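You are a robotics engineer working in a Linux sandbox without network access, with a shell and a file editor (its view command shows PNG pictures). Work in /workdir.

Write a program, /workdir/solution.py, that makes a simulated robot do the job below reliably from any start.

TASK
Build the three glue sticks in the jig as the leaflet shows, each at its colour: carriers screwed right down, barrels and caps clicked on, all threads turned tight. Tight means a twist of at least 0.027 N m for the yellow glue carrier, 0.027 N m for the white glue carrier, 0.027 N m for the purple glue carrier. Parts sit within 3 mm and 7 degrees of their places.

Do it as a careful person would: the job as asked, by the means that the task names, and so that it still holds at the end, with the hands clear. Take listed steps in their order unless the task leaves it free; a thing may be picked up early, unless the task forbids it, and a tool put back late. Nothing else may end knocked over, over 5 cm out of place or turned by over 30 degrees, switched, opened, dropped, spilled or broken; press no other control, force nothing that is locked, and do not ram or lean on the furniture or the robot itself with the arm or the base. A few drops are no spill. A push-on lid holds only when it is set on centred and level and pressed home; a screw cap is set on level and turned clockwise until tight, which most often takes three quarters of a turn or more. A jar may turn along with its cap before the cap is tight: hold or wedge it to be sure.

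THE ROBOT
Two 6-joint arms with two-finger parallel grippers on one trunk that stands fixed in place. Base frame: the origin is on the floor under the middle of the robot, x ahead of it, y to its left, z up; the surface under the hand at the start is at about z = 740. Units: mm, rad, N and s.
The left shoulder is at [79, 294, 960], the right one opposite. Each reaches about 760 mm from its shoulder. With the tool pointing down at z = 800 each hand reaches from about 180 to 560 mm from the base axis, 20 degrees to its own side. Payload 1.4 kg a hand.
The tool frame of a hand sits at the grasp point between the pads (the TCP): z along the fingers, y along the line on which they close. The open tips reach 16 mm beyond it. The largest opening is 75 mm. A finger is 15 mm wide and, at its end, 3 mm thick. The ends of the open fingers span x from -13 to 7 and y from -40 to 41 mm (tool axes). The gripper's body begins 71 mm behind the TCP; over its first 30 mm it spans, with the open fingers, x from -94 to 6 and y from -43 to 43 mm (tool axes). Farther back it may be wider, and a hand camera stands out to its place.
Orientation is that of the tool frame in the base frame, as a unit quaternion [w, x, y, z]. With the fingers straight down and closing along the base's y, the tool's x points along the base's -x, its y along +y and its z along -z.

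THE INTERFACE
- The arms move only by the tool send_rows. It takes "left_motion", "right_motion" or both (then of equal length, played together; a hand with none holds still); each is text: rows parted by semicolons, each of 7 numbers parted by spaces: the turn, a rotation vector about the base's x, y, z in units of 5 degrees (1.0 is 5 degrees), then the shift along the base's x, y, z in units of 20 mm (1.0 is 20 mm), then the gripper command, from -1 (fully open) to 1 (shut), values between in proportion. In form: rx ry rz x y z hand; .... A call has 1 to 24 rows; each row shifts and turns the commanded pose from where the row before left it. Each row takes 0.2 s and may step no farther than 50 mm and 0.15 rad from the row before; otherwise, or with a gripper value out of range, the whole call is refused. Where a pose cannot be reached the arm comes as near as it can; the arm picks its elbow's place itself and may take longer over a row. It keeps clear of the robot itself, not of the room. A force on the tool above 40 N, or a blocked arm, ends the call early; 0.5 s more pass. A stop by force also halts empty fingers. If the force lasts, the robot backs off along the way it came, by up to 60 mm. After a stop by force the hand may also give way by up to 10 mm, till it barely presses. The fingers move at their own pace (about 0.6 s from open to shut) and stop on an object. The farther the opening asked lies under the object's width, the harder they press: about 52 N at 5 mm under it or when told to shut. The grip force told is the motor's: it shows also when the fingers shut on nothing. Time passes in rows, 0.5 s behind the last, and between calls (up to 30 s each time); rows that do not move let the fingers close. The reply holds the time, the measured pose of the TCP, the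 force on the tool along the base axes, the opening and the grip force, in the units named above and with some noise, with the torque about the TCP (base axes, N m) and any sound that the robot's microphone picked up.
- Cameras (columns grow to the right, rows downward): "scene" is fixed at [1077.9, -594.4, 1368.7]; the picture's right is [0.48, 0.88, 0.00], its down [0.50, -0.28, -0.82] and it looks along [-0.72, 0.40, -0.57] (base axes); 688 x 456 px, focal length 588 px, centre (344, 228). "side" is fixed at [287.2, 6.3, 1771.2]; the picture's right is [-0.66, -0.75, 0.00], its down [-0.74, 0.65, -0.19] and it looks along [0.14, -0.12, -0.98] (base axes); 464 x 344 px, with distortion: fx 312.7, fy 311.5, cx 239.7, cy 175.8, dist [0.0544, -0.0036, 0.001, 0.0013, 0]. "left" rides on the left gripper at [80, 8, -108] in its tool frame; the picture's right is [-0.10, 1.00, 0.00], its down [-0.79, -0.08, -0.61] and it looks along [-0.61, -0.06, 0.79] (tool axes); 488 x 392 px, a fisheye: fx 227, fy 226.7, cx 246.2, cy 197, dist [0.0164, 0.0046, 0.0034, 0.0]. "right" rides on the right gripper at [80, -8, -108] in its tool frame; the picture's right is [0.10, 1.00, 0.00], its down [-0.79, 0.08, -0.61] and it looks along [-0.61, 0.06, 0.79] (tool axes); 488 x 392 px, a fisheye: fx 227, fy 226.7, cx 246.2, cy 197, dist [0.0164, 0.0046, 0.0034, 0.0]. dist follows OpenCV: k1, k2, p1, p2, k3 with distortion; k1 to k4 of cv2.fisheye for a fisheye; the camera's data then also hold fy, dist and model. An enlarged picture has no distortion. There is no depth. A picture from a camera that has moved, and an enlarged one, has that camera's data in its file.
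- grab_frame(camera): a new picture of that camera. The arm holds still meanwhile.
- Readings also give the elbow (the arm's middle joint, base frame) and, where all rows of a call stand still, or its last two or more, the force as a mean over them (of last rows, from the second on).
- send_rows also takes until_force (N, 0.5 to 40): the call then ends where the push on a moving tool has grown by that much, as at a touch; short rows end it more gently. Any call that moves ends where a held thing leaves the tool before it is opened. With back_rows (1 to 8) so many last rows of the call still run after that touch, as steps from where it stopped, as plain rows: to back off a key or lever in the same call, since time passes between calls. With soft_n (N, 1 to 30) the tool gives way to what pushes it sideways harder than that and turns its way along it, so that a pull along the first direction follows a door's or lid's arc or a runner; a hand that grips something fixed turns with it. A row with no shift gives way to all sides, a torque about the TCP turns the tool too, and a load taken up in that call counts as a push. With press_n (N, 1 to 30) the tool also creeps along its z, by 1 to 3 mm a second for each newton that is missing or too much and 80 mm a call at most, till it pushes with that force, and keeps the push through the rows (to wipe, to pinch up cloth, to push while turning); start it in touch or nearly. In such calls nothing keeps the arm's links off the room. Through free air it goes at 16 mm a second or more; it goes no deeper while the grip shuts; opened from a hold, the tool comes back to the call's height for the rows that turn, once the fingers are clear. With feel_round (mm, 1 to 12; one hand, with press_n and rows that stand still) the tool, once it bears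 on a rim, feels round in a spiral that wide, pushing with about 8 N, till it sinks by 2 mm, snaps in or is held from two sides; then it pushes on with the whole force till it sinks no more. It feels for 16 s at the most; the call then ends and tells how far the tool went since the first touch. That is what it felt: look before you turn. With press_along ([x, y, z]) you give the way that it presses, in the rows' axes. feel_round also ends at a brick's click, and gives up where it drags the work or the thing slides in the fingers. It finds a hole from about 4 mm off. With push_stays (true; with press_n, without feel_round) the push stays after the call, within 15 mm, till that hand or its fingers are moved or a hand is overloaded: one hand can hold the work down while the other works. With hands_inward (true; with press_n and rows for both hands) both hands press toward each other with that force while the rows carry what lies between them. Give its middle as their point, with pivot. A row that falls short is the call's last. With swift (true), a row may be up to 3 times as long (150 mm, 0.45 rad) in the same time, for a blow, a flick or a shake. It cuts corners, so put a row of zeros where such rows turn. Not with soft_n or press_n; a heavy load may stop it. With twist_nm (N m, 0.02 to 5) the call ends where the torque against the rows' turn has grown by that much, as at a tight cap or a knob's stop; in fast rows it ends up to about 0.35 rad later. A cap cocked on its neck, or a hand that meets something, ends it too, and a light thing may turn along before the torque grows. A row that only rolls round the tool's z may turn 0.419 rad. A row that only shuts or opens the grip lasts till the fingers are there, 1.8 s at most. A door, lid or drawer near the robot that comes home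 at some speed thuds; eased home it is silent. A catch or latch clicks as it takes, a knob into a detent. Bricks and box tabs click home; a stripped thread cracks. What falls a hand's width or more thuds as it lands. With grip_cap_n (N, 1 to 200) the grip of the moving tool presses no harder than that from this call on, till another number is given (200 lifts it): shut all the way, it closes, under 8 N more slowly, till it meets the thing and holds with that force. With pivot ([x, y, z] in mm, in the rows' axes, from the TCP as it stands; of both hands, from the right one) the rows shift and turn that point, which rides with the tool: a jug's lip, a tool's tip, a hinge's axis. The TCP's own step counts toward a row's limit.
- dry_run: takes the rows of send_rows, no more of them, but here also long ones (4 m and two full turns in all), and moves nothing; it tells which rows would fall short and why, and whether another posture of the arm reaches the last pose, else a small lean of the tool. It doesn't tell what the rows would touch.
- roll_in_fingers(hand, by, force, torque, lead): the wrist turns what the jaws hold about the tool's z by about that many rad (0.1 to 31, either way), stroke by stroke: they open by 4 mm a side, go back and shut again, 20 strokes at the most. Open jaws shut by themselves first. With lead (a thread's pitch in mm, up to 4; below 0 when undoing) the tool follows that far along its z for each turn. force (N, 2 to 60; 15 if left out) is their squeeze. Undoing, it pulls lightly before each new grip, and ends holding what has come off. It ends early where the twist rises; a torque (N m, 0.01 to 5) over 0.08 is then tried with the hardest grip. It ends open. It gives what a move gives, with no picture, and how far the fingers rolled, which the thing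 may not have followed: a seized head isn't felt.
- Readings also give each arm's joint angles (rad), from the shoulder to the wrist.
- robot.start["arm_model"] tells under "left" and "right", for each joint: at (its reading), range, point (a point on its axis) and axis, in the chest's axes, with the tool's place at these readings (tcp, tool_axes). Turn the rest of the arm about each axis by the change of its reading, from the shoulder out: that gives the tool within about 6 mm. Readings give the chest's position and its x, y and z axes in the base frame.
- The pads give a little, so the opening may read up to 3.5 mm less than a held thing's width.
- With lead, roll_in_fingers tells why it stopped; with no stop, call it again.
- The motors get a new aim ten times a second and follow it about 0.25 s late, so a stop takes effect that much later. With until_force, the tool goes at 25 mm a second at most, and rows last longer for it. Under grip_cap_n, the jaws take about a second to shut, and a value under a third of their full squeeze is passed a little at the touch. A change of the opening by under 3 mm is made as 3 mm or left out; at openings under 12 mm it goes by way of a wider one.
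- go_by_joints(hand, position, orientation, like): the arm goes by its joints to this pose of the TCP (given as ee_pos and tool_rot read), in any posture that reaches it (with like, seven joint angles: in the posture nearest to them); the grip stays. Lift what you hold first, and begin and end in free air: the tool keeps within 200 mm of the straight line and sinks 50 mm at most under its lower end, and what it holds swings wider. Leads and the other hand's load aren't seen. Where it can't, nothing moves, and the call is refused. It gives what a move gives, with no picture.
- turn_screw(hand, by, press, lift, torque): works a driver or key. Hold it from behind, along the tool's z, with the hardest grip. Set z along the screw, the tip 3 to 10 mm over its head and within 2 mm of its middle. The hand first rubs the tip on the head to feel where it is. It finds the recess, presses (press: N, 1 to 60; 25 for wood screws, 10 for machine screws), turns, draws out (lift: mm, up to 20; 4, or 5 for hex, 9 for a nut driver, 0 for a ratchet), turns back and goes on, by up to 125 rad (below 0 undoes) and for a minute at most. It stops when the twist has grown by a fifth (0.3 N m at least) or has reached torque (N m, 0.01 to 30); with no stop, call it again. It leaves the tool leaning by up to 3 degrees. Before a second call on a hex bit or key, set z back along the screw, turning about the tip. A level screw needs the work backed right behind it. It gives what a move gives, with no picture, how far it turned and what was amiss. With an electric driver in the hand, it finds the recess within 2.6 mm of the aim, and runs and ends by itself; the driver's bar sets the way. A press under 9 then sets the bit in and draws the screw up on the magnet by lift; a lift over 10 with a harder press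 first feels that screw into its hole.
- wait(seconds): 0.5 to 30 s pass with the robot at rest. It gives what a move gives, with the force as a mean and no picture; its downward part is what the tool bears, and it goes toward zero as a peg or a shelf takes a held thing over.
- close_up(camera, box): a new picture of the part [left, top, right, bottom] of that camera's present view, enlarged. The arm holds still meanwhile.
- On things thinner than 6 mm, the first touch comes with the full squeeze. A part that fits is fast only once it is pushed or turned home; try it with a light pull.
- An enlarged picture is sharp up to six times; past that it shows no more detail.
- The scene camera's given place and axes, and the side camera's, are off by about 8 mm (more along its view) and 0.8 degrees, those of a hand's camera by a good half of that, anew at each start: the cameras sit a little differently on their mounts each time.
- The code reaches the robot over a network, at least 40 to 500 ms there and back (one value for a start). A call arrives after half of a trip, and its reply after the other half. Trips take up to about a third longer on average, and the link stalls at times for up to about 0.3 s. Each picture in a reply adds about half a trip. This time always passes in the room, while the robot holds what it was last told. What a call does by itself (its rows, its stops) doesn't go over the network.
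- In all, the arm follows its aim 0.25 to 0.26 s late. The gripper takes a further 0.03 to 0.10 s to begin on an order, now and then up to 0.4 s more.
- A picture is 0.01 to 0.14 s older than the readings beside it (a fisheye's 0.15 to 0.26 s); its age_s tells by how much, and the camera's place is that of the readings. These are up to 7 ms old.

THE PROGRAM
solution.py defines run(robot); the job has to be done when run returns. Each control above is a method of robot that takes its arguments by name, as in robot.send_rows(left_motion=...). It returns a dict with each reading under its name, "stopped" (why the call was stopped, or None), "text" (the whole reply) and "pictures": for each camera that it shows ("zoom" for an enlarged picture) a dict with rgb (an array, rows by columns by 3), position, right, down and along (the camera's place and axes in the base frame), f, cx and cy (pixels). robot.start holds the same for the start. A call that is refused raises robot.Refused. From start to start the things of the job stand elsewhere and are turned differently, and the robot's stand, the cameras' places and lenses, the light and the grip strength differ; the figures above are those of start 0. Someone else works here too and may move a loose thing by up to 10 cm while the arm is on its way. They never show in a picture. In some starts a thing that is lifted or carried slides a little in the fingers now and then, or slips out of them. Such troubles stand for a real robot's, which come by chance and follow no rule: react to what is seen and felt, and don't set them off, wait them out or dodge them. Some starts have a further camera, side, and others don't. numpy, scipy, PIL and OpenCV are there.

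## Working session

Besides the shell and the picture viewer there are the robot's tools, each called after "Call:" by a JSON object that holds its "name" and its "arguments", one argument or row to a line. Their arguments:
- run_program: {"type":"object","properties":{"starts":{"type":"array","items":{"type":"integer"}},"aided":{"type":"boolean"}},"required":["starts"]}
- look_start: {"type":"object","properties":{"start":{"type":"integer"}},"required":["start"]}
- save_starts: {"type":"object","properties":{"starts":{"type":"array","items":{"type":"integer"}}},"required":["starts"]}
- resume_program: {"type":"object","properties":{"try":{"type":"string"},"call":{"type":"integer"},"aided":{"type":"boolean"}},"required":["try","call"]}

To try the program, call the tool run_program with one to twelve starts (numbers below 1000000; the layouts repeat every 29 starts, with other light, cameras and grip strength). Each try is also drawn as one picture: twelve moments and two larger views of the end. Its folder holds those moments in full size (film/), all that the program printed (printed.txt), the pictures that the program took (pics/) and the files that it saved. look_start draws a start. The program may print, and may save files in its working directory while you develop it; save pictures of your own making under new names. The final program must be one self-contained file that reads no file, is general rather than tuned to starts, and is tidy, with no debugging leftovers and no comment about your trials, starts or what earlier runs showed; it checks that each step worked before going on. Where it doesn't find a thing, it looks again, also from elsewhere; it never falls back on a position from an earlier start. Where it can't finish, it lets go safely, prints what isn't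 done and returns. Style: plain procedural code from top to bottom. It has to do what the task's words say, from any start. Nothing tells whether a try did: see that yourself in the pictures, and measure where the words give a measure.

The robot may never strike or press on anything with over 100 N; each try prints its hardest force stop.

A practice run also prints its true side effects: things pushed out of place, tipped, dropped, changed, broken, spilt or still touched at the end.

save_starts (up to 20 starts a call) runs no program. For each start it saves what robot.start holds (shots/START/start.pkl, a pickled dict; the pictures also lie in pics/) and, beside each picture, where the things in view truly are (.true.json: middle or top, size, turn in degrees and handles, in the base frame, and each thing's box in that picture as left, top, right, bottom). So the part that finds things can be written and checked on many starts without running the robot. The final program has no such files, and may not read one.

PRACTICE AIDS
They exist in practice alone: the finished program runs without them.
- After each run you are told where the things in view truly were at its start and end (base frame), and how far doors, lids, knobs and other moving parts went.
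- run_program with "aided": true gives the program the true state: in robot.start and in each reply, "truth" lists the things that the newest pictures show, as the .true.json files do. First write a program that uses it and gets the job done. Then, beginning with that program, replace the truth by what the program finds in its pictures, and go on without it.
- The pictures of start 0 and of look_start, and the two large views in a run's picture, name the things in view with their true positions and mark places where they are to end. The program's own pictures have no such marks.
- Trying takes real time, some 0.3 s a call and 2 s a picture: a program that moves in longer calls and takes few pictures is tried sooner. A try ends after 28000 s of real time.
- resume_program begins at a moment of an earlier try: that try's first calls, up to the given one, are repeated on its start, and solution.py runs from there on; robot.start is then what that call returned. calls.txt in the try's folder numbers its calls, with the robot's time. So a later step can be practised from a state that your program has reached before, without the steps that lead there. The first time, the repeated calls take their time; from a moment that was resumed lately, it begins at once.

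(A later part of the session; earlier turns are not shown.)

```bash
cd /workdir && cat src/f_grasp.py
```

```text
# ---------------------------------------------------------------- taking and carrying

def grasp_pose(foot, yaw, tilt, tip):
    """The tool round an upright part, with the fingers' lowest corner tip mm over its foot."""
    R = tool_axes(yaw, tilt)
    return R, foot + UP * (tip + 4 * np.cos(tilt) + 5.3 * np.sin(tilt)) - 12 * R[:, 2]


def open_width(kind):
    return 2 * radius_of(kind) + 22


def obstacles(cell, kind, colour):
    """Every known part but this one and its own stack."""
    own = socket_of(cell, colour)[1]
    loose = [(other, pose) for (other, tone), pose in cell.loose.items() if (other, tone) != (kind, colour)]
    return loose + [(other, pose) for other, pose in stacked(cell) if np.hypot(*(pose[1] - own)[:2]) > 20]


def is_clear(tool, width, parts):
    """Whether the fingers, the gripper's body and its camera keep off these parts."""
    corners = [np.array([[-94, y, -71], [6, y, -71], [60, y / 3, -112], [98, y / 2, -108]]) for y in (-43, 43)]
    fingers = [line(a, b, 4)[:, :3] for outline in finger_outlines(width) for a, b in zip(outline, outline[1:])]
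    points = np.vstack(corners + fingers + [[80, 0, -92], [95, 0, -95]]) @ tool[0].T + tool[1]
    for kind, (_, foot) in parts:
        aside = np.hypot(*(points - foot)[:, :2].T) - radius_of(kind)
        if (np.maximum(aside, points[:, 2] - foot[2] - height_of(kind)) < 5).any():
            return False
    return True


def stance(arm, kind, pose, tilt, rise, keyed, parts):
    """A yaw at which the hand can hold a part at this pose and rise mm above it, with the elbow's bend; or None."""
    ahead = heading(arm, pose[1])
    if keyed:
        offsets = wrap(yaw_of(pose[0]) - ahead, 60 * DEG) + np.array([0, 60, -60]) * DEG
    else:
        offsets = np.arange(-75, 76, 15) * DEG
    for offset in sorted(offsets, key=abs):
        tool = grasp_pose(pose[1], ahead + offset, tilt, TIP[kind])
        if is_clear(tool, open_width(kind), parts):
            bend = min(elbow_bend(arm, shifted(tool, z * UP)) for z in (0, rise))
            if bend > MIN_ELBOW:
                return SimpleNamespace(yaw=ahead + offset, bend=bend)
    return None


def plan_move(cell, arm, kind, colour, goal, into_jig):
    """How the arm takes a part and holds it at the goal, with a well bent elbow and little tilt; or None."""
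    parts, keyed, jobs = obstacles(cell, kind, colour), kind == "knob", []
    rise = ENTRY[kind] - REST[kind] + 14 if into_jig else 15
    for tilt in TILTS:
        there = stance(arm, kind, goal, tilt, rise, keyed and into_jig, parts)
        here = there and stance(arm, kind, cell.loose[kind, colour], tilt, 25, keyed, parts)
        if here:
            bend = min(here.bend + 0.1, there.bend, STEADY_ELBOW)
            jobs.append(SimpleNamespace(cell=cell, arm=arm, kind=kind, colour=colour, tilt=tilt, yaw=here.yaw,
                                        goal=goal, goal_yaw=there.yaw, into_jig=into_jig, held=None,
                                        place=upright(ENTRY[kind] * UP), ease=bend - 1.2 * tilt ** 2,
                                        strained=here.bend < min(there.bend, 0.8) or tilt > 32 * DEG))
            jobs[-1].bends = here.bend, there.bend  #dbg
            if bend == STEADY_ELBOW:
                break
    return max(jobs, key=lambda job: job.ease, default=None)


def free_spots(cell, kind, colour):
    """Places to stand a part, where one stood before or in front of the jig; the handiest first."""
    others = [pose[1] for _, pose in obstacles(cell, kind, colour)]
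    loose = [pose[1] for pose in cell.loose.values()]
    table = [compose(cell.jig, upright([-100, y, TABLE_Z - JIG_Z]))[1] for y in (-40, 0, 40)]
    spots = [spot for spot in table if all(np.hypot(*(spot - p)[:2]) > 115 for p in loose + cell.vacated)]
    spots += [spot for spot in cell.vacated if all(np.hypot(*(spot - p)[:2]) > 55 for p in others)]
    return sorted(spots, key=lambda spot: max(distance(cell.right, spot) + 60, distance(cell.left, spot)))


def plan_fetch(cell, kind, colour):
    """The right hand takes the part to the jig; one that is too far the left hand brings nearer first."""
    direct = plan_move(cell, cell.right, kind, colour, socket_of(cell, colour, REST[kind]), True)
    far = distance(cell.right, cell.loose[kind, colour][1])
    if direct is None or direct.strained:
        for spot in free_spots(cell, kind, colour):
            relay = distance(cell.right, spot) < far - 30 and plan_move(cell, cell.left, kind, colour, upright(spot), False)
            if relay and (direct is None or relay.ease > direct.ease):
                return relay
    return direct


def clear_level(cell):
    """The height above everything that stands on the table."""
    return max([CLEAR_Z] + [pose[1][2] + height_of(kind) + 16 for kind, pose in stacked(cell)])


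def forget(cell, kind, colour):
    cell.last_seen[kind, colour] = cell.loose.pop((kind, colour))[1]


def holding(job):
    return abs(job.arm.opening - 2 * radius_of(job.kind) + 1) < 3


def close_on(job, part):
    """Come down round a part under the camera's eye and grip it. Tells whether it is held."""
    arm, kind = job.arm, job.kind
    above = max(height_of(kind) - TIP[kind] + 10, 24)
    for rise, across in ((above, 9), (9, 5), (0, None)):
        if kind == "knob":
            job.yaw += wrap(yaw_of(part[0]) - job.yaw, 60 * DEG)
        tool = shifted(grasp_pose(part[1], job.yaw, job.tilt, TIP[kind]), rise * UP)
        move(arm, drawn_in(arm, tool), step_mm=6 + rise / 2)
        part = gauge(arm, kind, part, across) if across else part
        if part is None:
            return False
    R, p = compose(inverse(tool_pose(arm)), part)
    job.held = turn(R[1, 2] * np.sign(R[2, 2]) * np.array([1, 0, 0])) @ R, p * [1, 0, 1]
    set_grip(arm, 0, grip_cap_n=SQUEEZE[kind])
    send(arm, [STILL] * 2)
    print("gripped", kind, job.colour, "held", show(job.held), "y", p[1], "opening", arm.opening)  #dbg
    return holding(job)


def take(job):
    """Look at the part and its neighbours from above, and grip it if it is still where it was."""
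    cell, arm, key = job.cell, job.arm, (job.kind, job.colour)
    take_turn(cell, arm)
    expected, level = cell.loose[key], clear_level(cell) + 20
    tool = grasp_pose(expected[1], job.yaw, job.tilt, TIP[job.kind])
    arm.width = open_width(job.kind)
    travel(arm, drawn_in(arm, raised_to(tool, level)), level)
    if key not in look_round(cell, arm, [expected[1]], 70):
        print("!! gone", key)  #dbg
        forget(cell, *key)
        return False
    part = cell.loose[key]
    tool = grasp_pose(part[1], job.yaw, job.tilt, TIP[job.kind])
    if np.linalg.norm(part[1] - expected[1]) > 25 or not is_clear(tool, arm.width - 8, obstacles(cell, *key)):
        return False
    gripped = close_on(job, part)
    forget(cell, *key)
    cell.vacated.append(part[1])
    if not gripped:
        print("!! not gripped")  #dbg
        set_grip(arm, open_width(job.kind))
    return gripped


def held_pose(job, pic, floor=-np.inf):
    """Find anew how the part sits in the fingers. Gives its pose in the room, or None."""
    def edges_at(pose):
        return visible_edges(pic, job.kind, pose, floor=floor)

    guess, sideways = compose(pic["tool"], job.held), pic["tool"][0][:, 1]
    pose, match = locate(pic, edges_at, [guess], 2, 1, 0.01, 2)
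    if match < 0.7 or np.linalg.norm(pose[1] - guess[1]) > 2:
        poses = [compose(pic["tool"], (turn([0, a, 0]) @ job.held[0], job.held[1])) for a in np.arange(-4, 5) * 5 * DEG]
        other, better = locate(pic, edges_at, poses, 12, 8, 0.05, 5)
        if better > match + 0.05 and abs((other[1] - guess[1]) @ sideways) < 1.5:
            pose, match = other, better
    note("held", job.kind, pic, pose, match)  #dbg
    job.match = match  #dbg
    if match < 0.4:
        return None
    job.held = compose(inverse(pic["tool"]), pose)
    return pose


def tool_for(job, foot, yaw):
    """The tool's pose that holds the part upright with its foot at this point."""
    R = tool_axes(yaw, job.tilt) @ job.held[0]
    return compose((levelled(R), foot), inverse(job.held))


def lift(job):
    """Lift the part a little and see how it sits. Tells whether it is held as it should be."""
    arm, half = job.arm, height_of(job.kind) / 2
    nudge(arm, 20 * UP, 7)
    middle = compose(tool_pose(arm), job.held)[1] + half * UP
    return holding(job) and held_pose(job, close_picture(arm, middle, max(half, 16) + 14)) is not None


def carry(job, height):
    """Bring the part so high over its goal. Tells whether it is still held."""
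    print("lifted", show(job.held), "%.2f" % job.match)  #dbg
    goal = tool_for(job, job.goal[1] + height * UP, job.goal_yaw)
    if not travel(job.arm, goal, goal[1][2] + clear_level(job.cell) - job.goal[1][2] - height):
        send(job.arm, [STILL] * 4)
    return holding(job)


def let_go(job):
    set_grip(job.arm, open_width(job.kind) - 8)
    nudge(job.arm, 10 * UP)


def set_down(job, height):
    """Lower the part from about this height till the table or the tray takes it, and let go."""
    arm = job.arm
    nudge(arm, (8 - height) * UP, 3)
    unloaded = arm.force[2]
    for _ in range(9):
        nudge(arm, -2 * UP)
        if arm.force[2] > unloaded + 2.5:
            break
    nudge(arm, 2 * UP)
    R, p = compose(tool_pose(arm), job.held)
    print("set down", p, "goal", job.goal[1], "steps", _, "force", unloaded, arm.force)  #dbg
    job.cell.loose[job.kind, job.colour] = levelled(R), p
    let_go(job)


def note_loss(job):
    """Open the empty hand, and note where the part left it."""
    print("!! lost", job.kind, job.colour, tool_pose(job.arm)[1], job.arm.opening)  #dbg
    job.cell.last_seen[job.kind, job.colour] = tool_pose(job.arm)[1]
    set_grip(job.arm, open_width(job.kind))


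def put_aside(job):
    """Draw the held part off its stick and stand it on a free spot."""
    cell, arm, kind = job.cell, job.arm, job.kind
    print("!! put aside", kind, job.colour)  #dbg
    foot = compose(tool_pose(arm), job.held)[1]
    nudge(arm, max(socket_of(cell, job.colour, ENTRY[kind] + 10)[1][2] - foot[2], 0) * UP)
    for spot in free_spots(cell, kind, job.colour):
        yaw = stance(arm, kind, upright(spot), job.tilt, 15, False, obstacles(cell, kind, job.colour))
        if yaw is not None:
            job.goal, job.goal_yaw = upright(spot), yaw
            return set_down(job, 14) if carry(job, 14) else note_loss(job)
    return note_loss(job)
```

```bash
cd /workdir && cat src/g_build.py
```

```text
# ---------------------------------------------------------------- fitting the parts

def stack_picture(job, height):
    """A picture of a socket and a part so high over it, with the jig found anew in it; or None."""
    cell, top = job.cell, height + min(height_of(job.kind), 70)
    pic = close_picture(job.arm, socket_of(cell, job.colour, top / 2 - 8)[1], top / 2 + 26)
    edges = visible_edges(pic, "jig", cell.jig, stacked(cell) + [(job.kind, socket_of(cell, job.colour, height))])
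    guess = upright(cell.jig[1], yaw_of(cell.jig[0]))
    jig, match = locate(pic, lambda _: edges, [guess], 7, 7, 0.005)
    if match < 0.82:
        jig, match = max((jig, match), locate(pic, lambda _: edges, [guess], 16, 16, 0.005, 7), key=lambda find: find[1])
    note("stack", "jig", pic, jig, match)  #dbg
    job.jig_match = match  #dbg
    if match < 0.6:
        return None
    cell.jig = jig
    return pic


def sight(job):
    """See where the held part is, counted from its socket. Tells whether it could."""
    cell = job.cell
    height = compose(tool_pose(job.arm), job.held)[1][2] - socket_of(cell, job.colour)[1][2]
    pic = stack_picture(job, height) if holding(job) else None
    part = pic and held_pose(job, pic, socket_of(cell, job.colour, SOCKET_DEPTH)[1][2] - 0.3)
    if part:
        job.place = compose(inverse(socket_of(cell, job.colour)), part)
        print("  sight", job.place[1], "lean", np.degrees(job.place[0][:2, 2]), "yaw %.1f" % np.degrees(wrap(yaw_of(job.place[0]), 60 * DEG)), "m %.2f %.2f" % (job.jig_match, job.match), "held", job.held[1], "F", job.arm.force)  #dbg
    return bool(part)


def steer(job, point):
    """Step the held part from where it was seen to a point over its socket, upright and in line with it."""
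    R = job.place[0] if lean_of(job.place[0]) < 0.8 * DEG else levelled(job.place[0])
    if job.kind == "knob":
        R = turn(-wrap(yaw_of(R), 60 * DEG) * UP) @ R
    socket = socket_of(job.cell, job.colour)
    now, goal = (compose(socket, compose(part, inverse(job.held))) for part in (job.place, (R, np.array(point))))
    send(job.arm, rows_between(now, goal, 4, 0.04) + [STILL] * 2)
    return sight(job)


def wiggle(job):
    """Circle a little, so that a part that is caught on an edge finds its way."""
    spin = 2 * DEG if job.kind == "knob" else 0.0
    poses = [upright([0, 0, 0])]
    poses += [upright([r * np.cos(a), r * np.sin(a), 0], spin * np.sin(1.5 * a))
              for r, a in zip(np.linspace(1, 3.5, 16), np.arange(16) * np.pi / 4)]
    send(job.arm, [rows_between(a, b, 10, 1)[0] for a, b in zip(poses, poses[1:] + poses[:1])] + [STILL] * 2)
    return sight(job)


def line_up(job, aside):
    """Glide down to just over the part's entry, with every step toward the socket's axis."""
    entry, close = ENTRY[job.kind], 0.35 if job.kind in ("knob", "cap") else 0.9
    for attempt in range(4):
        for gap in (9, 5.5, 2.5):
            if (gap == 9 or job.place[1][2] > entry + gap + 1) and not steer(job, [*aside, entry + gap]):
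                return False
        if np.linalg.norm(job.place[1][:2] - aside) < close * (1.3 + attempt / 2):
            break
    return True


def slide_to(job, point):
    """Lower the held part to a point; if it stays short, step again and wiggle. Tells whether it is still seen."""
    for attempt in range(3):
        if job.place[1][2] < point[2] + 2.2:
            break
        blocked = attempt == 2 or attempt == 1 and job.arm.force[2] > 3
        if not (wiggle(job) if blocked else steer(job, point)):
            return False
        if blocked:
            break
    return True


def slide_down(job):
    """Slide the held part down by its stages; where it catches, lift it and try again."""
    stages = STAGES[job.kind]
    for aside in ([0, 0], [0, 0], [0.7, 0], [-0.7, 0], [0, 0.6], [0, -0.6], [1.5, 0], [-1.5, 0]):
        if not sight(job) or job.place[1][2] > stages[0] + 2.2 and not line_up(job, aside):
            return False
        for stage in stages:
            if not slide_to(job, [*aside, stage]):
                return False
            if job.place[1][2] > stage + 2.2:
                print("caught", job.kind, job.place[1])  #dbg
                nudge(job.arm, (job.place[1][2] - stage + 5) * UP)
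                break
        else:
            return True
    return False


def pushing(arm, pose, lever, force):
    """The aim at which the soft joints push straight down from a pose with this force, lever mm from the tool."""
    joints = solve_joints(arm, pose)[0]
    reached, slopes = forward(arm, joints)
    torques = slopes.T @ np.r_[-force * UP, np.cross(lever, -force * UP)]
    return compose(compose(forward(arm, joints + torques / JOINT_STIFFNESS)[0], inverse(reached)), pose)


def press_home(job):
    """Push harder and harder, keeping the stick upright. Tells whether the part snapped or took the hardest push."""
    arm = job.arm
    arm.aim = anchor = arm.read
    arm.heard, home = "", False
    lever = arm.read[0] @ job.held[1]

    def aim_for(force):
        return pushing(arm, (anchor[0], np.r_[anchor[1][:2], arm.read[1][2]]), lever, force)

    for force in range(3, 46, 3):
        anchor = shifted(anchor, -0.5 * (job.place[1] + 25 * job.place[0][:, 2]) * [1, 1, 0])
        ran = follow(arm, [aim_for(force)], 4, 0.03, 4)
        home = "snap" in arm.heard or arm.force[2] > HARDEST_PUSH or not ran and force > 25
        if home or not ran or not sight(job) or np.hypot(*job.place[1][:2]) > 8:
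            break
    print("pressed", force, arm.force[2], arm.heard)  #dbg
    if not ran:
        force = arm.force[2]
        arm.aim = aim_for(force)
    for share in (0.5, 0.1, 0, 0):
        follow(arm, [aim_for(share * force)], 4, 0.03)
    return home


def stack_height(job, expected):
    """How high the free part stands on its socket's axis, or None if it is not there."""
    kind = job.kind
    pic = stack_picture(job, expected)
    if pic is None:
        return None
    socket = socket_of(job.cell, job.colour)

    def edges_at(pose):
        return visible_edges(pic, kind, pose, floor=socket[1][2] + SOCKET_DEPTH)

    heights = np.arange(REST[kind] - 2, max(expected + 8, STAGES[kind][-1] + 3), 1.0)
    scores = [edge_scores(pic, edges_at(pose), pose, np.zeros((1, 3)))[0]
              for pose in (socket_of(job.cell, job.colour, height) for height in heights)]
    pose, match = locate(pic, edges_at, [socket_of(job.cell, job.colour, heights[np.argmax(scores)])], 1.5, 0, 0.01)
    R, p = compose(inverse(socket), pose)
    note("free", kind, pic, pose, match)  #dbg
    print("  free", kind, p, "lean", np.degrees(R[:2, 2]), "m %.2f %.2f" % (job.jig_match, match))  #dbg
    return p[2] if match > 0.45 and np.hypot(*p[:2]) < 3 and lean_of(R) < 5 * DEG else None


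def plan_stroke(job):
    """The longest clockwise stroke that the hand can make round the socket, with a well bent elbow if it can."""
    arm, parts, axis = job.arm, obstacles(job.cell, job.kind, job.colour), socket_of(job.cell, job.colour)[1]
    feet = [axis + height * UP for height in (REST["carrier"], STAGES["carrier"][-1] + 3)]
    best = job.tilt, [job.goal_yaw] * 3
    for elbow, enough in ((STEADY_ELBOW, 10), (MIN_ELBOW, 0)):
        for tilt in TILTS[:-1]:
            yaws = []
            for yaw in heading(arm, axis) + np.arange(64, -65, -8) * DEG:
                tools = [grasp_pose(foot, yaw, tilt, TIP["carrier"]) for foot in feet]
                free = is_clear(tools[0], 38, parts) and all(reachable(arm, tool, elbow) for tool in tools)
                yaws = yaws + [yaw] if free else []
                best = max(best, (tilt, yaws), key=lambda stroke: len(stroke[1]))
            if len(best[1]) > 13:
                break
        if len(best[1]) >= enough:
            break
    tilt, yaws = best
    print("strokes", np.degrees(tilt), np.degrees([yaws[0], yaws[-1]]))  #dbg
    return SimpleNamespace(tilt=tilt, yaws=np.array(yaws), axis=axis, trims=np.zeros((len(yaws), 3)),
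                           marks=[1, len(yaws) // 2, len(yaws) - 1])


def stroke_pose(stroke, step, foot):
    return grasp_pose(foot, stroke.yaws[step], stroke.tilt, TIP["carrier"] - 0.5)


def swing(arm, stroke, steps, heights, step_turn, force=0.0):
    """Lead the hand through these steps of the stroke, each for a carrier at its height, bearing down on it."""
    poses = [as_read(arm, stroke_pose(stroke, step, stroke.axis + heights[step] * UP)) for step in steps]
    aims = [shifted(pushing(arm, pose, 12 * pose[0][:, 2], force), trim) for pose, trim in zip(poses, stroke.trims[steps])]
    return follow(arm, aims, 8, step_turn)


def stroke_miss(job, stroke, step, height):
    """How far the hand is from its place at this step, by the jig as it was last seen."""
    foot = compose(tool_pose(job.arm), inverse(stroke_pose(stroke, step, np.zeros(3))))[1]
    return foot - socket_of(job.cell, job.colour, height)[1]


def make_stroke(job, stroke, height, gripping):
    """Turn the carrier by one stroke; or rehearse it with open fingers and trim its path by what the camera sees."""
    heights = np.maximum(height - THREAD_PITCH * (stroke.yaws[1] - stroke.yaws) / (2 * np.pi), REST["carrier"])
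    if gripping:
        set_grip(job.arm, 0, grip_cap_n=9)
    for start, end, share in zip(stroke.marks, stroke.marks[1:], np.eye(3)[1:]):
        swing(job.arm, stroke, range(start + 1, end + 1), heights, 0.075, 2.0 * gripping)
        if not gripping and stack_picture(job, height):
            miss = stroke_miss(job, stroke, end, heights[end])
            print("  rehearse", end, miss)  #dbg
            stroke.trims -= np.outer(np.interp(range(len(heights)), stroke.marks, share), miss)
        elif PROBE and stack_picture(job, height): print("  gripped", end, stroke_miss(job, stroke, end, heights[end]), job.arm.force, [(t['centre'], t['tilt']) for t in job.arm.robot.reply.get('truth', []) if t['name'] == job.colour + ' twist knob'])  #dbg
    set_grip(job.arm, 38)
    return heights[-1] if gripping else height


def screw_down(job):
    """Turn the carrier down stroke by stroke, and on at the bottom till it slips in a light grip."""
    arm, stroke, height = job.arm, plan_stroke(job), min(job.place[1][2], STAGES["carrier"][-1] + 2)
    step, sweep = abs(stroke.yaws - job.goal_yaw).argmin(), stroke.yaws[1] - stroke.yaws[-1]
    turned = past_bottom = 0.0
    rehearsals, top = 0, height
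    set_grip(arm, 38)
    arm.aim = arm.read
    for count in range(70):
        swing(arm, stroke, [*range(step, -1, -1), 1], np.full(len(stroke.yaws), height), 0.149)
        aimed, height, step = height, stack_height(job, height), stroke.marks[-1]
        if height is None or turned > 720 * DEG and top - height < 2:
            return False
        miss = stroke_miss(job, stroke, 1, aimed)
        print("  start", miss)  #dbg
        stroke.trims -= 0.8 * miss
        ready = np.linalg.norm(miss + (aimed - height) * UP) < 1.5 + 0.5 * rehearsals
        if count == 0 or not ready:
            rehearsals += 1
            make_stroke(job, stroke, height, False)
            continue
        turned, past_bottom = turned + sweep, past_bottom + sweep * (height < REST["carrier"] + 1.2)
        height = make_stroke(job, stroke, height, True)
        job.place = upright(height * UP)
        if past_bottom > 150 * DEG:
            return True
    return False


def grip_again(job, height):
    """Grip the part where it stands so high on its stick. Tells whether it is held."""
    print("!! grip again", job.kind, job.colour, height)  #dbg
    job.yaw = job.goal_yaw
    set_grip(job.arm, open_width(job.kind))
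    return close_on(job, socket_of(job.cell, job.colour, height))


def fetch(cell, kind, colour):
    """Bring a part over its socket in the right hand. Gives that job, or None."""
    for _ in range(8):
        if (kind, colour) not in cell.loose and not search(cell, kind, colour):
            return None
        job = plan_fetch(cell, kind, colour)
        if job is None:
            print("!! no plan")  #dbg
            return None
        print("== plan", kind, colour, job.arm.side, np.degrees([job.tilt, job.yaw, job.goal_yaw]), job.goal[1], "t", job.arm.robot.last["time_s"])  #dbg
        if not take(job):
            continue
        if not lift(job) and holding(job):
            print("!! unseen in hand")  #dbg
            set_down(job, 20)
        elif not holding(job) or not carry(job, ENTRY[kind] - REST[kind] + 14 if job.into_jig else 14):
            note_loss(job)
        elif job.into_jig:
            return job
        else:
            set_down(job, 14)
    return None


def install(cell, kind, colour):
    """Fetch a part and fit it, with a fresh grip after each failure. Tells whether it sits fast at its end."""
    job = None
    for attempt in range(5):
        job = job or fetch(cell, kind, colour)
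        if job is None:
            return False
        down = slide_down(job)
        if not down and holding(job):
            job = put_aside(job)
            continue
        if kind == "carrier":
            fast = screw_down(job)
        else:
            fast = kind in ("knob", "core") or down and press_home(job)
        let_go(job)
        height = stack_height(job, job.place[1][2])
        print("INSTALLED", kind, colour, fast, height)  #dbg
        if height is None:
            job = note_loss(job)
        elif fast and abs(height - REST[kind]) < 1.2:
            return True
        elif attempt == 4 or not grip_again(job, height):
            set_grip(job.arm, open_width(kind))
            break
    return False


# ---------------------------------------------------------------- the job

def set_up(robot, right, left):
    """Calibrate both arms on the jig, read its labels and survey both sides of it. Gives the cell, or None."""
    park(left)
    jig = calibrate(right, blue_plate(robot.start["pictures"]["scene"]))
    sockets = jig and read_labels(right, jig)
    if not sockets:
        return None
    cell = SimpleNamespace(right=right, left=left, jig=jig, sockets=sockets, loose={}, weights={}, last_seen={},
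                           vacated=[], built={colour: [] for colour in COLOURS})
    take_turn(cell, left)
    jig_from_left = calibrate(left, jig[1])
    if jig_from_left:
        left.frame = compose(jig, inverse(jig_from_left))
    for side in (-1, 1):
        survey(cell, jig[1] + [-20, 280 * side, 0])
    return cell


def build(cell):
    """Do the leaflet's steps in their order, within each step the nearest part first."""
    for step, kind in enumerate(KINDS):
        for colour in sorted(COLOURS, key=lambda c: distance(cell.right, cell.loose.get((kind, c), cell.jig)[1])):
            if len(cell.built[colour]) == step:
                checkpoint(kind + "_" + colour, cell)  #dbg
                if install(cell, kind, colour):
                    cell.built[colour].append(kind)


def run(robot):
    right, left = make_arm(robot, "right"), make_arm(robot, "left")
    cell = set_up(robot, right, left)
    if cell:
        build(cell)
        build(cell)
    park(left)
    park(right)
    for colour in COLOURS:
        missing = [kind for kind in KINDS if not cell or kind not in cell.built[colour]]
        if missing:
            print("Not done on the %s stick: %s." % (colour, ", ".join(missing)))
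```

```bash
cd /workdir && cat src/c_vision.py src/d_jig.py
```

```text
# ---------------------------------------------------------------- edge models

def line(a, b, count=7):
    """Edge samples from a to b, each a point and a tangent."""
    a, b = np.array(a, float), np.array(b, float)
    share = np.arange(1, count + 1)[:, None] / (count + 1)
    return np.c_[a + share * (b - a), np.tile(unit(b - a), (count, 1))]


def polygon(corners, count=7):
    return np.vstack([line(corners[i - 1], corners[i], count) for i in range(len(corners))])


def circle(radius, z):
    a = np.linspace(0, 2 * np.pi, int(4 + 3 * radius), endpoint=False)
    return np.c_[radius * np.cos(a), radius * np.sin(a), 0 * a + z, -np.sin(a), np.cos(a), 0 * a]


def hexagon(half_flats, z, y=0.0):
    a, radius = np.arange(6) * 60 * DEG, half_flats / np.cos(30 * DEG)
    return np.c_[radius * np.cos(a), y + radius * np.sin(a), np.full(6, z)]


def jig_edges():
    near, far, half = LABEL
    edges = []
    for y in (-SOCKET_PITCH, 0, SOCKET_PITCH):
        edges += [polygon(hexagon(flats, SOCKET_DEPTH, y)) for flats in SOCKET_FLATS]
        edges.append(polygon([[near, y - half, 0], [near, y + half, 0], [far, y + half, 0], [far, y - half, 0]]))
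    return np.vstack(edges)


def finger_outlines(opening):
    return [(FINGER + [0, opening / 2, 0]) * [1, side, 1] for side in (-1, 1)]


def finger_edges(opening):
    return np.vstack([line(a, b, count) for outline in finger_outlines(opening)
                      for a, b, count in zip(outline, outline[1:], (16, 8, 4, 2, 12, 14))])


def part_edges(kind, eye):
    """A part's rims and its outline as seen from eye, in the part's own frame."""
    shape = SHAPES[kind]
    edges = [circle(radius, z) for radius, z in shape["rims"]]
    for (r0, z0), (r1, z1) in zip(shape["outline"], shape["outline"][1:]):
        if r0 == r1:
            spread = np.arccos(min(1.0, r0 / max(np.hypot(eye[0], eye[1]), 1e-6)))
            for a in np.arctan2(eye[1], eye[0]) + np.array([-spread, spread]):
                x, y = r0 * np.cos(a), r0 * np.sin(a)
                edges.append(line([x, y, z0], [x, y, z1], int(2 + (z1 - z0) / 2.2)))
    if "hexagon" in shape:
        low, high = hexagon(shape["hexagon"][0], 0), hexagon(*shape["hexagon"])
        edges += [polygon(low), polygon(high)] + [line(a, b) for a, b in zip(low, high)]
    return np.vstack(edges)


def within(kind, points, margin=-0.15):
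    """Which of the points, given in a part's frame, lie in the part grown by margin."""
    shape = SHAPES[kind]
    radii, heights = np.array(shape["outline"]).T
    x, y, z = np.moveaxis(points, -1, 0)
    found = (z > heights[0] - margin) & (z < heights[-1] + margin)
    found &= np.hypot(x, y) < np.interp(z, heights, radii) + margin
    if "hexagon" in shape:
        flats, top = shape["hexagon"]
        across = np.maximum(abs(y), abs(y) / 2 + abs(x) * np.cos(30 * DEG))
        found |= (z > -margin) & (z < top + margin) & (across < flats + margin)
    return found


def hidden(points, eye, kind, pose, margin=-0.15):
    """Which of the points a part at this pose hides from the eye."""
    R, p = pose
    start, way = (points - p) @ R, unit(eye - points) @ R
    found = abs(np.cross(start, way)[:, 2]) < 17.5 * np.hypot(way[:, 0], way[:, 1])
    reach = np.r_[np.arange(0.3, 6, 0.3), np.arange(6, 150, 1.0)]
    found[found] = within(kind, start[found, None] + reach[None, :, None] * way[found, None], margin).any(axis=1)
    return found


def behind_hand(pic, points):
    """Which of the points the fingers or the gripper's body hide."""
    R, p = pic["tool"]
    if "fingers" not in pic:
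        pic["fingers"] = np.zeros(pic["rgb"].shape[:2], np.uint8)
        for outline, side in zip(finger_outlines(pic["opening"]), (-1, 1)):
            root = outline[-1] + [[0, 6 * side, -27], [0, -22 * side, -27]]
            corners = project(pic, np.vstack([outline, root]) @ R.T + p).clip(-3000, 3000).astype(np.int32)
            cv2.fillPoly(pic["fingers"], [corners], 1)
            cv2.polylines(pic["fingers"], [corners], True, 1, 6)
    u, v = np.clip(project(pic, points), 0, np.array(pic["fingers"].shape[::-1]) - 1).astype(int).T
    local, eye = (points - p) @ R, (pic["position"] - p) @ R
    beside = abs(local[:, 1]) > pic["opening"] / 2
    return (beside & (pic["fingers"][v, u] > 0)) | (eye[0] - local[:, 0] > 1.85 * (local[:, 2] - eye[2]))


def visible_edges(pic, kind, pose, others=(), floor=-np.inf):
    """The edge samples of a part or of the jig, above floor, that neither it, the hand nor others hide."""
    R, p = pose
    eye = pic["position"]
    edges = jig_edges() if kind == "jig" else part_edges(kind, R.T @ (eye - p))
    points = edges[:, :3] @ R.T + p
    seen = ~behind_hand(pic, points) & (points[:, 2] > floor) & in_view(pic, project(pic, points), -150)
    if kind != "jig":
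        seen &= ~hidden(points, eye, kind, pose)
    for other, place in others:
        seen &= ~hidden(points, eye, other, place, 0.7)
    return edges[seen]


# ---------------------------------------------------------------- fitting models to pictures

def project(pic, points):
    d = np.asarray(points, float) - pic["position"]
    x, y, z = d @ pic["right"], d @ pic["down"], d @ pic["along"]
    if pic.get("model") == "fisheye":
        r = np.hypot(x, y) + 1e-9
        angle = np.arctan2(r, z)
        scale = angle * (1 + sum(k * angle ** (2 * i + 2) for i, k in enumerate(pic["dist"]))) / r
    else:
        scale = 1 / np.maximum(z, 1e-3)
    return np.stack([pic["cx"] + pic["f"] * x * scale, pic["cy"] + pic.get("fy", pic["f"]) * y * scale], -1)


def in_view(pic, uv, border=4):
    rows, columns = pic["rgb"].shape[:2]
    return (uv > border).all(-1) & (uv < [columns - border, rows - border]).all(-1)


def sample(image, uv):
    at = (uv - 0.5).astype(np.float32)
    return cv2.remap(image, at[..., 0], at[..., 1], cv2.INTER_CUBIC, borderMode=cv2.BORDER_REPLICATE)


def tones(pic):
    """The picture as brightness and two colour differences."""
    if "tones" not in pic:
        rgb = cv2.GaussianBlur(pic["rgb"].astype(np.float32), (0, 0), 0.7)
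        pic["tones"] = np.dstack([rgb.mean(2), 1.2 * (rgb[..., 0] - rgb[..., 1]), 1.2 * (rgb[..., 2] - rgb[..., 1])])
    return pic["tones"]


def edge_maps(pic):
    """For eight directions, how clearly an edge with that normal runs near each pixel."""
    if "edges" not in pic:
        soft = cv2.GaussianBlur(tones(pic), (0, 0), 0.8)
        level = cv2.blur(soft[..., 0], (15, 15))[..., None] + 25
        gx, gy = cv2.Sobel(soft, -1, 1, 0) / 4 / level, cv2.Sobel(soft, -1, 0, 1) / 4 / level
        slopes = [np.linalg.norm(gx * np.cos(a) + gy * np.sin(a), axis=2) for a in np.arange(8) * np.pi / 8]
        maps = [np.clip((slopes[i] - 1.5 * slopes[(i + 4) % 8] - 0.01) / 0.12, 0, 1) for i in range(8)]
        pic["edges"] = np.array([cv2.GaussianBlur(cv2.dilate(m, np.ones((3, 3))), (0, 0), 1.2) for m in maps])
        pic["edges"][:, [0, -1]] = pic["edges"][:, :, [0, -1]] = 0
    return pic["edges"]


def image_edges(pic, edges, pose):
    """Where edge samples fall in the picture, and their normals there."""
    points = edges[:, :3] @ pose[0].T + pose[1]
    uv = project(pic, points)
    tangent = unit(project(pic, points + 0.1 * edges[:, 3:] @ pose[0].T) - uv)
    return uv, tangent[:, ::-1] * [1, -1]


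def direction(normal):
    return np.round(np.arctan2(normal[:, 1], normal[:, 0]) / (np.pi / 8)).astype(int) % 8


def edge_scores(pic, edges, pose, shifts):
    """How well the edges lie on the picture's for each of many shifts of the pose."""
    maps, way = edge_maps(pic), direction(image_edges(pic, edges, pose)[1])
    uv = project(pic, (edges[:, :3] @ pose[0].T + pose[1])[None] + shifts[:, None])
    u, v = np.moveaxis(np.clip(uv, 0, np.array(maps.shape[:0:-1]) - 1).astype(int), -1, 0)
    return maps[way, v, u].mean(axis=1)


def nearest_edges(pic, uv, normal, reach):
    """How far along each normal the likeliest edge lies, and how clear it is."""
    steps = np.arange(-reach - 2, reach + 2.1)
    across = uv[:, None] + steps[None, :, None] * normal[:, None]
    along = normal[:, None, ::-1] * [-1, 1]
    profile = sum(sample(tones(pic), across + k * along) for k in (-2, 0, 2)) / 3
    slope = np.linalg.norm(profile[:, 2:] - profile[:, :-2], axis=2) / (profile[..., 0].mean(1)[:, None] + 25)
    before, here, after = slope[:, :-2], slope[:, 1:-1], slope[:, 2:]
    offset = steps[2:-2] + 0.5 * (before - after) / np.minimum(before - 2 * here + after, -1e-9)
    merit = np.sqrt(np.minimum(here, 0.25)) * np.exp(-0.5 * (steps[2:-2] / (0.7 * reach)) ** 2)
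    merit *= (here > before) & (here >= after) & (here > 0.035)
    best = np.arange(len(uv)), merit.argmax(axis=1)
    clear = np.minimum(here[best] / 0.12, 1) * (merit[best] > 0)
    return offset[best] * (clear > 0), clear


def fit(pic, edges_at, pose, free_mm=10.0, free_turn=0.1, reaches=(8, 6, 4, 3, 3)):
    """Move a pose till its edges lie on the picture's; gives the pose and the share that match."""
    R, p = pose
    prior = 1 / np.r_[np.broadcast_to(free_mm, 3), np.broadcast_to(free_turn, 3)] ** 2
    for reach in reaches:
        edges = edges_at((R, p))
        uv, normal = image_edges(pic, edges, (R, p))
        shown = in_view(pic, uv)
        if shown.sum() < 12:
            return pose, 0.0
        points, uv, normal = edges[shown, :3], uv[shown], normal[shown]
        offset, clear = nearest_edges(pic, uv, normal, reach)
        goal = uv + offset[:, None] * normal
        for step in range(4):
            lever = points @ R.T
            nudges = [0 * lever] + [0 * lever + e for e in np.eye(3)] + [np.cross(e, lever) for e in np.eye(3)]
            misses = ((project(pic, lever + p + 1e-3 * np.array(nudges)) - goal) * normal).sum(-1)
            miss, slopes = misses[0], (misses[1:] - misses[0]) / 1e-3
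            weighted = slopes * clear / (1 + (miss * (2 + 1.5 * step) / reach) ** 2) ** 2
            moved = np.r_[p - pose[1], turn_of(R @ pose[0].T)]
            change = -np.linalg.solve(weighted @ slopes.T + np.diag(prior), weighted @ miss + prior * moved)
            R, p = turn(change[3:]) @ R, p + change[:3]
    return (R, p), float(np.mean((clear > 0.3) & (abs(miss) < 1.2)))


def best_shift(pic, edges, pose, across):
    """The shift across the view, up to so many mm, that lays the edges best on the picture's."""
    maps = edge_maps(pic)
    uv, normal = image_edges(pic, edges, pose)
    gain = pic["f"] / ((edges[:, :3] @ pose[0].T + pose[1] - pic["position"]) @ pic["along"])
    step = 3 / gain.mean()
    span = np.arange(-np.ceil(across / step), np.ceil(across / step) + 1) * step
    u, v = (np.clip(uv[:, i, None] + gain[:, None] * span, 0, maps.shape[2 - i] - 1).astype(int) for i in (0, 1))
    scores = maps[direction(normal)[:, None, None], v[:, :, None], u[:, None, :]].mean(axis=0)
    row, column = np.unravel_index(scores.argmax(), scores.shape)
    return scores.max(), shifted(pose, span[column] * pic["right"] + span[row] * pic["down"])


def locate(pic, edges_at, poses, across, deep, free_turn, tries=3):
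    """Search round each of the poses, fit the likeliest finds and give the best with its match."""
    finds = []
    for pose in poses:
        edges, ray = edges_at(pose), pose[1] - pic["position"]
        count = 1 + 2 * int(np.ceil(deep / (0.025 * np.linalg.norm(ray))))
        if len(edges) >= 12:
            finds += [best_shift(pic, edges[::1 + len(edges) // 120], shifted(pose, depth * unit(ray)), across)
                      for depth in np.linspace(-deep, deep, count)]
    finds.sort(key=lambda find: -find[0])
    fits = [fit(pic, edges_at, pose, 10.0, free_turn) for _, pose in finds[:tries]]
    return max(fits, key=lambda result: result[1], default=(poses[0], 0.0))


# ---------------------------------------------------------------- the jig, and calibration on it

def plane_grid(x_range, y_range, z, step):
    x, y = np.meshgrid(np.arange(*x_range, step), np.arange(*y_range, step), indexing="ij")
    return np.dstack([x, y, np.full(x.shape, z)])


def hues(rgb):
    """Red and blue against green, on a log scale."""
    logs = np.log(np.maximum(rgb.astype(np.float32), 0) + 8)
    return logs[..., 0] - logs[..., 1], logs[..., 2] - logs[..., 1]


def blue_plate(pic):
    """Where a wide picture shows the jig's blue plate."""
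    grid = plane_grid((280, 720), (-560, 220), JIG_Z, 4.0)
    uv = project(pic, grid)
    red, blue = hues(sample(pic["rgb"], uv))
    bluish = np.clip(np.minimum(blue + 0.05, -red - 0.05), 0, 0.15) * in_view(pic, uv)
    score = sum(weight * cv2.blur(bluish, size, borderType=cv2.BORDER_CONSTANT)
                for weight, size in ((1, (56, 17)), (-1, (66, 33))))
    return grid[np.unravel_index(score.argmax(), score.shape)]


def viewpoint(arm, point, swing=0.0, tilt=20 * DEG, away=130.0):
    """A reachable pose from which the camera sees the point below the fingertips."""
    for extra in range(0, 300, 20):
        R = tool_axes(heading(arm, point) + swing, min(tilt + extra / 400, 50 * DEG))
        pose = R, point - R @ [15, 0, away + extra]
        if pose[1][2] > CLEAR_Z + 66 and reachable(arm, pose):
            break
    return pose


def calibrate_mount(arm):
    """Find how the camera sits on the hand from where it sees the fingers."""
    for width in (60, 45, 70, 35):
        set_grip(arm, width)
        send(arm, [STILL] * 2)
        tool = tool_pose(arm)
        pic = close_picture(arm, tool[1] - 8 * tool[0][:, 2], 50)
        edges = finger_edges(arm.opening)
        seen, match = locate(pic, lambda _: edges, [pic["tool"]], 14, 18, 0.004)
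        if match > 0.7:
            arm.mount = compose(inverse(seen), camera_pose(pic))
            print("mount", arm.side, match, arm.mount[1] - arm.mount_given[1])  #dbg
            return True
    return False


def sight_jig(arm, guess, across):
    """The jig's pose as a close picture from here shows it, with the picture; or None."""
    pic = close_picture(arm, guess[1], 125)
    spread = 4 * DEG if across > 20 else 0.0
    poses = [(turn([a, 0, b]) @ guess[0], guess[1])
             for a in {-spread, 0, spread} for b in {k * spread for k in range(-3, 4)}]
    deep = 0.004 * across * np.linalg.norm(guess[1] - pic["position"])
    pose, match = locate(pic, lambda at: visible_edges(pic, "jig", at), poses, across, deep, 0.1, 5)
    pose, match = fit(pic, lambda at: visible_edges(pic, "jig", at), pose)
    return (pic, pose) if match > 0.7 else None


def fit_offsets(arm, sightings):
    """The joints' offsets that make all sightings show one level jig; gives that jig's pose."""
    def misses(x):
        found = [compose(correction(arm, joints, x[:6]), pose) for joints, pose in sightings]
        errors = [np.r_[p - x[6:9], 300 * turn_of(R @ turn(x[9] * UP).T)] for R, p in found]
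        return np.r_[np.concatenate(errors), x[:6] / 0.04, (x[8] - JIG_Z) / 2]

    start = np.r_[arm.offsets, sightings[0][1][1], 0]
    result = least_squares(misses, start, loss="soft_l1", x_scale=[0.003] * 6 + [1, 1, 1, 0.003])
    arm.offsets = result.x[:6]
    print("offsets", arm.side, np.degrees(arm.offsets), result.x[6:9], np.degrees(result.x[9]), result.fun[:-7].std())  #dbg
    return upright(result.x[6:9], result.x[9])


def calibrate(arm, first_look):
    """Look at the jig from several sides and learn the arm's offsets. Gives the jig's pose, or None."""
    sightings, jig = [], None
    for shift in ([0, 0, 0], [0, -70, 20], [-40, 70, 30], [30, 0, -30]):
        move(arm, viewpoint(arm, first_look + shift, away=230))
        if arm.mount is arm.mount_given and not calibrate_mount(arm):
            continue
        found = sight_jig(arm, upright(blue_plate(still_picture(arm))), 25)
        if found:
            break
    else:
        return None
    for swing, aside, tilt, away in ((25, -50, 30, 150), (-25, -50, 10, 140), (0, 0, 35, 170), (-25, 50, 25, 140),
                                     (25, 50, 10, 150), (0, 0, 0, 140), (None,) * 4):
        if found:
            pic, pose = found
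            sightings.append((arm.joints, compose(compose(arm.read, inverse(pic["tool"])), pose)))
            jig = fit_offsets(arm, sightings)
        if swing is not None:
            move(arm, viewpoint(arm, jig[1] + [0, aside, 0], swing * DEG, tilt * DEG, away))
            found = sight_jig(arm, jig, 16)
    return jig if len(sightings) >= 3 else None
```

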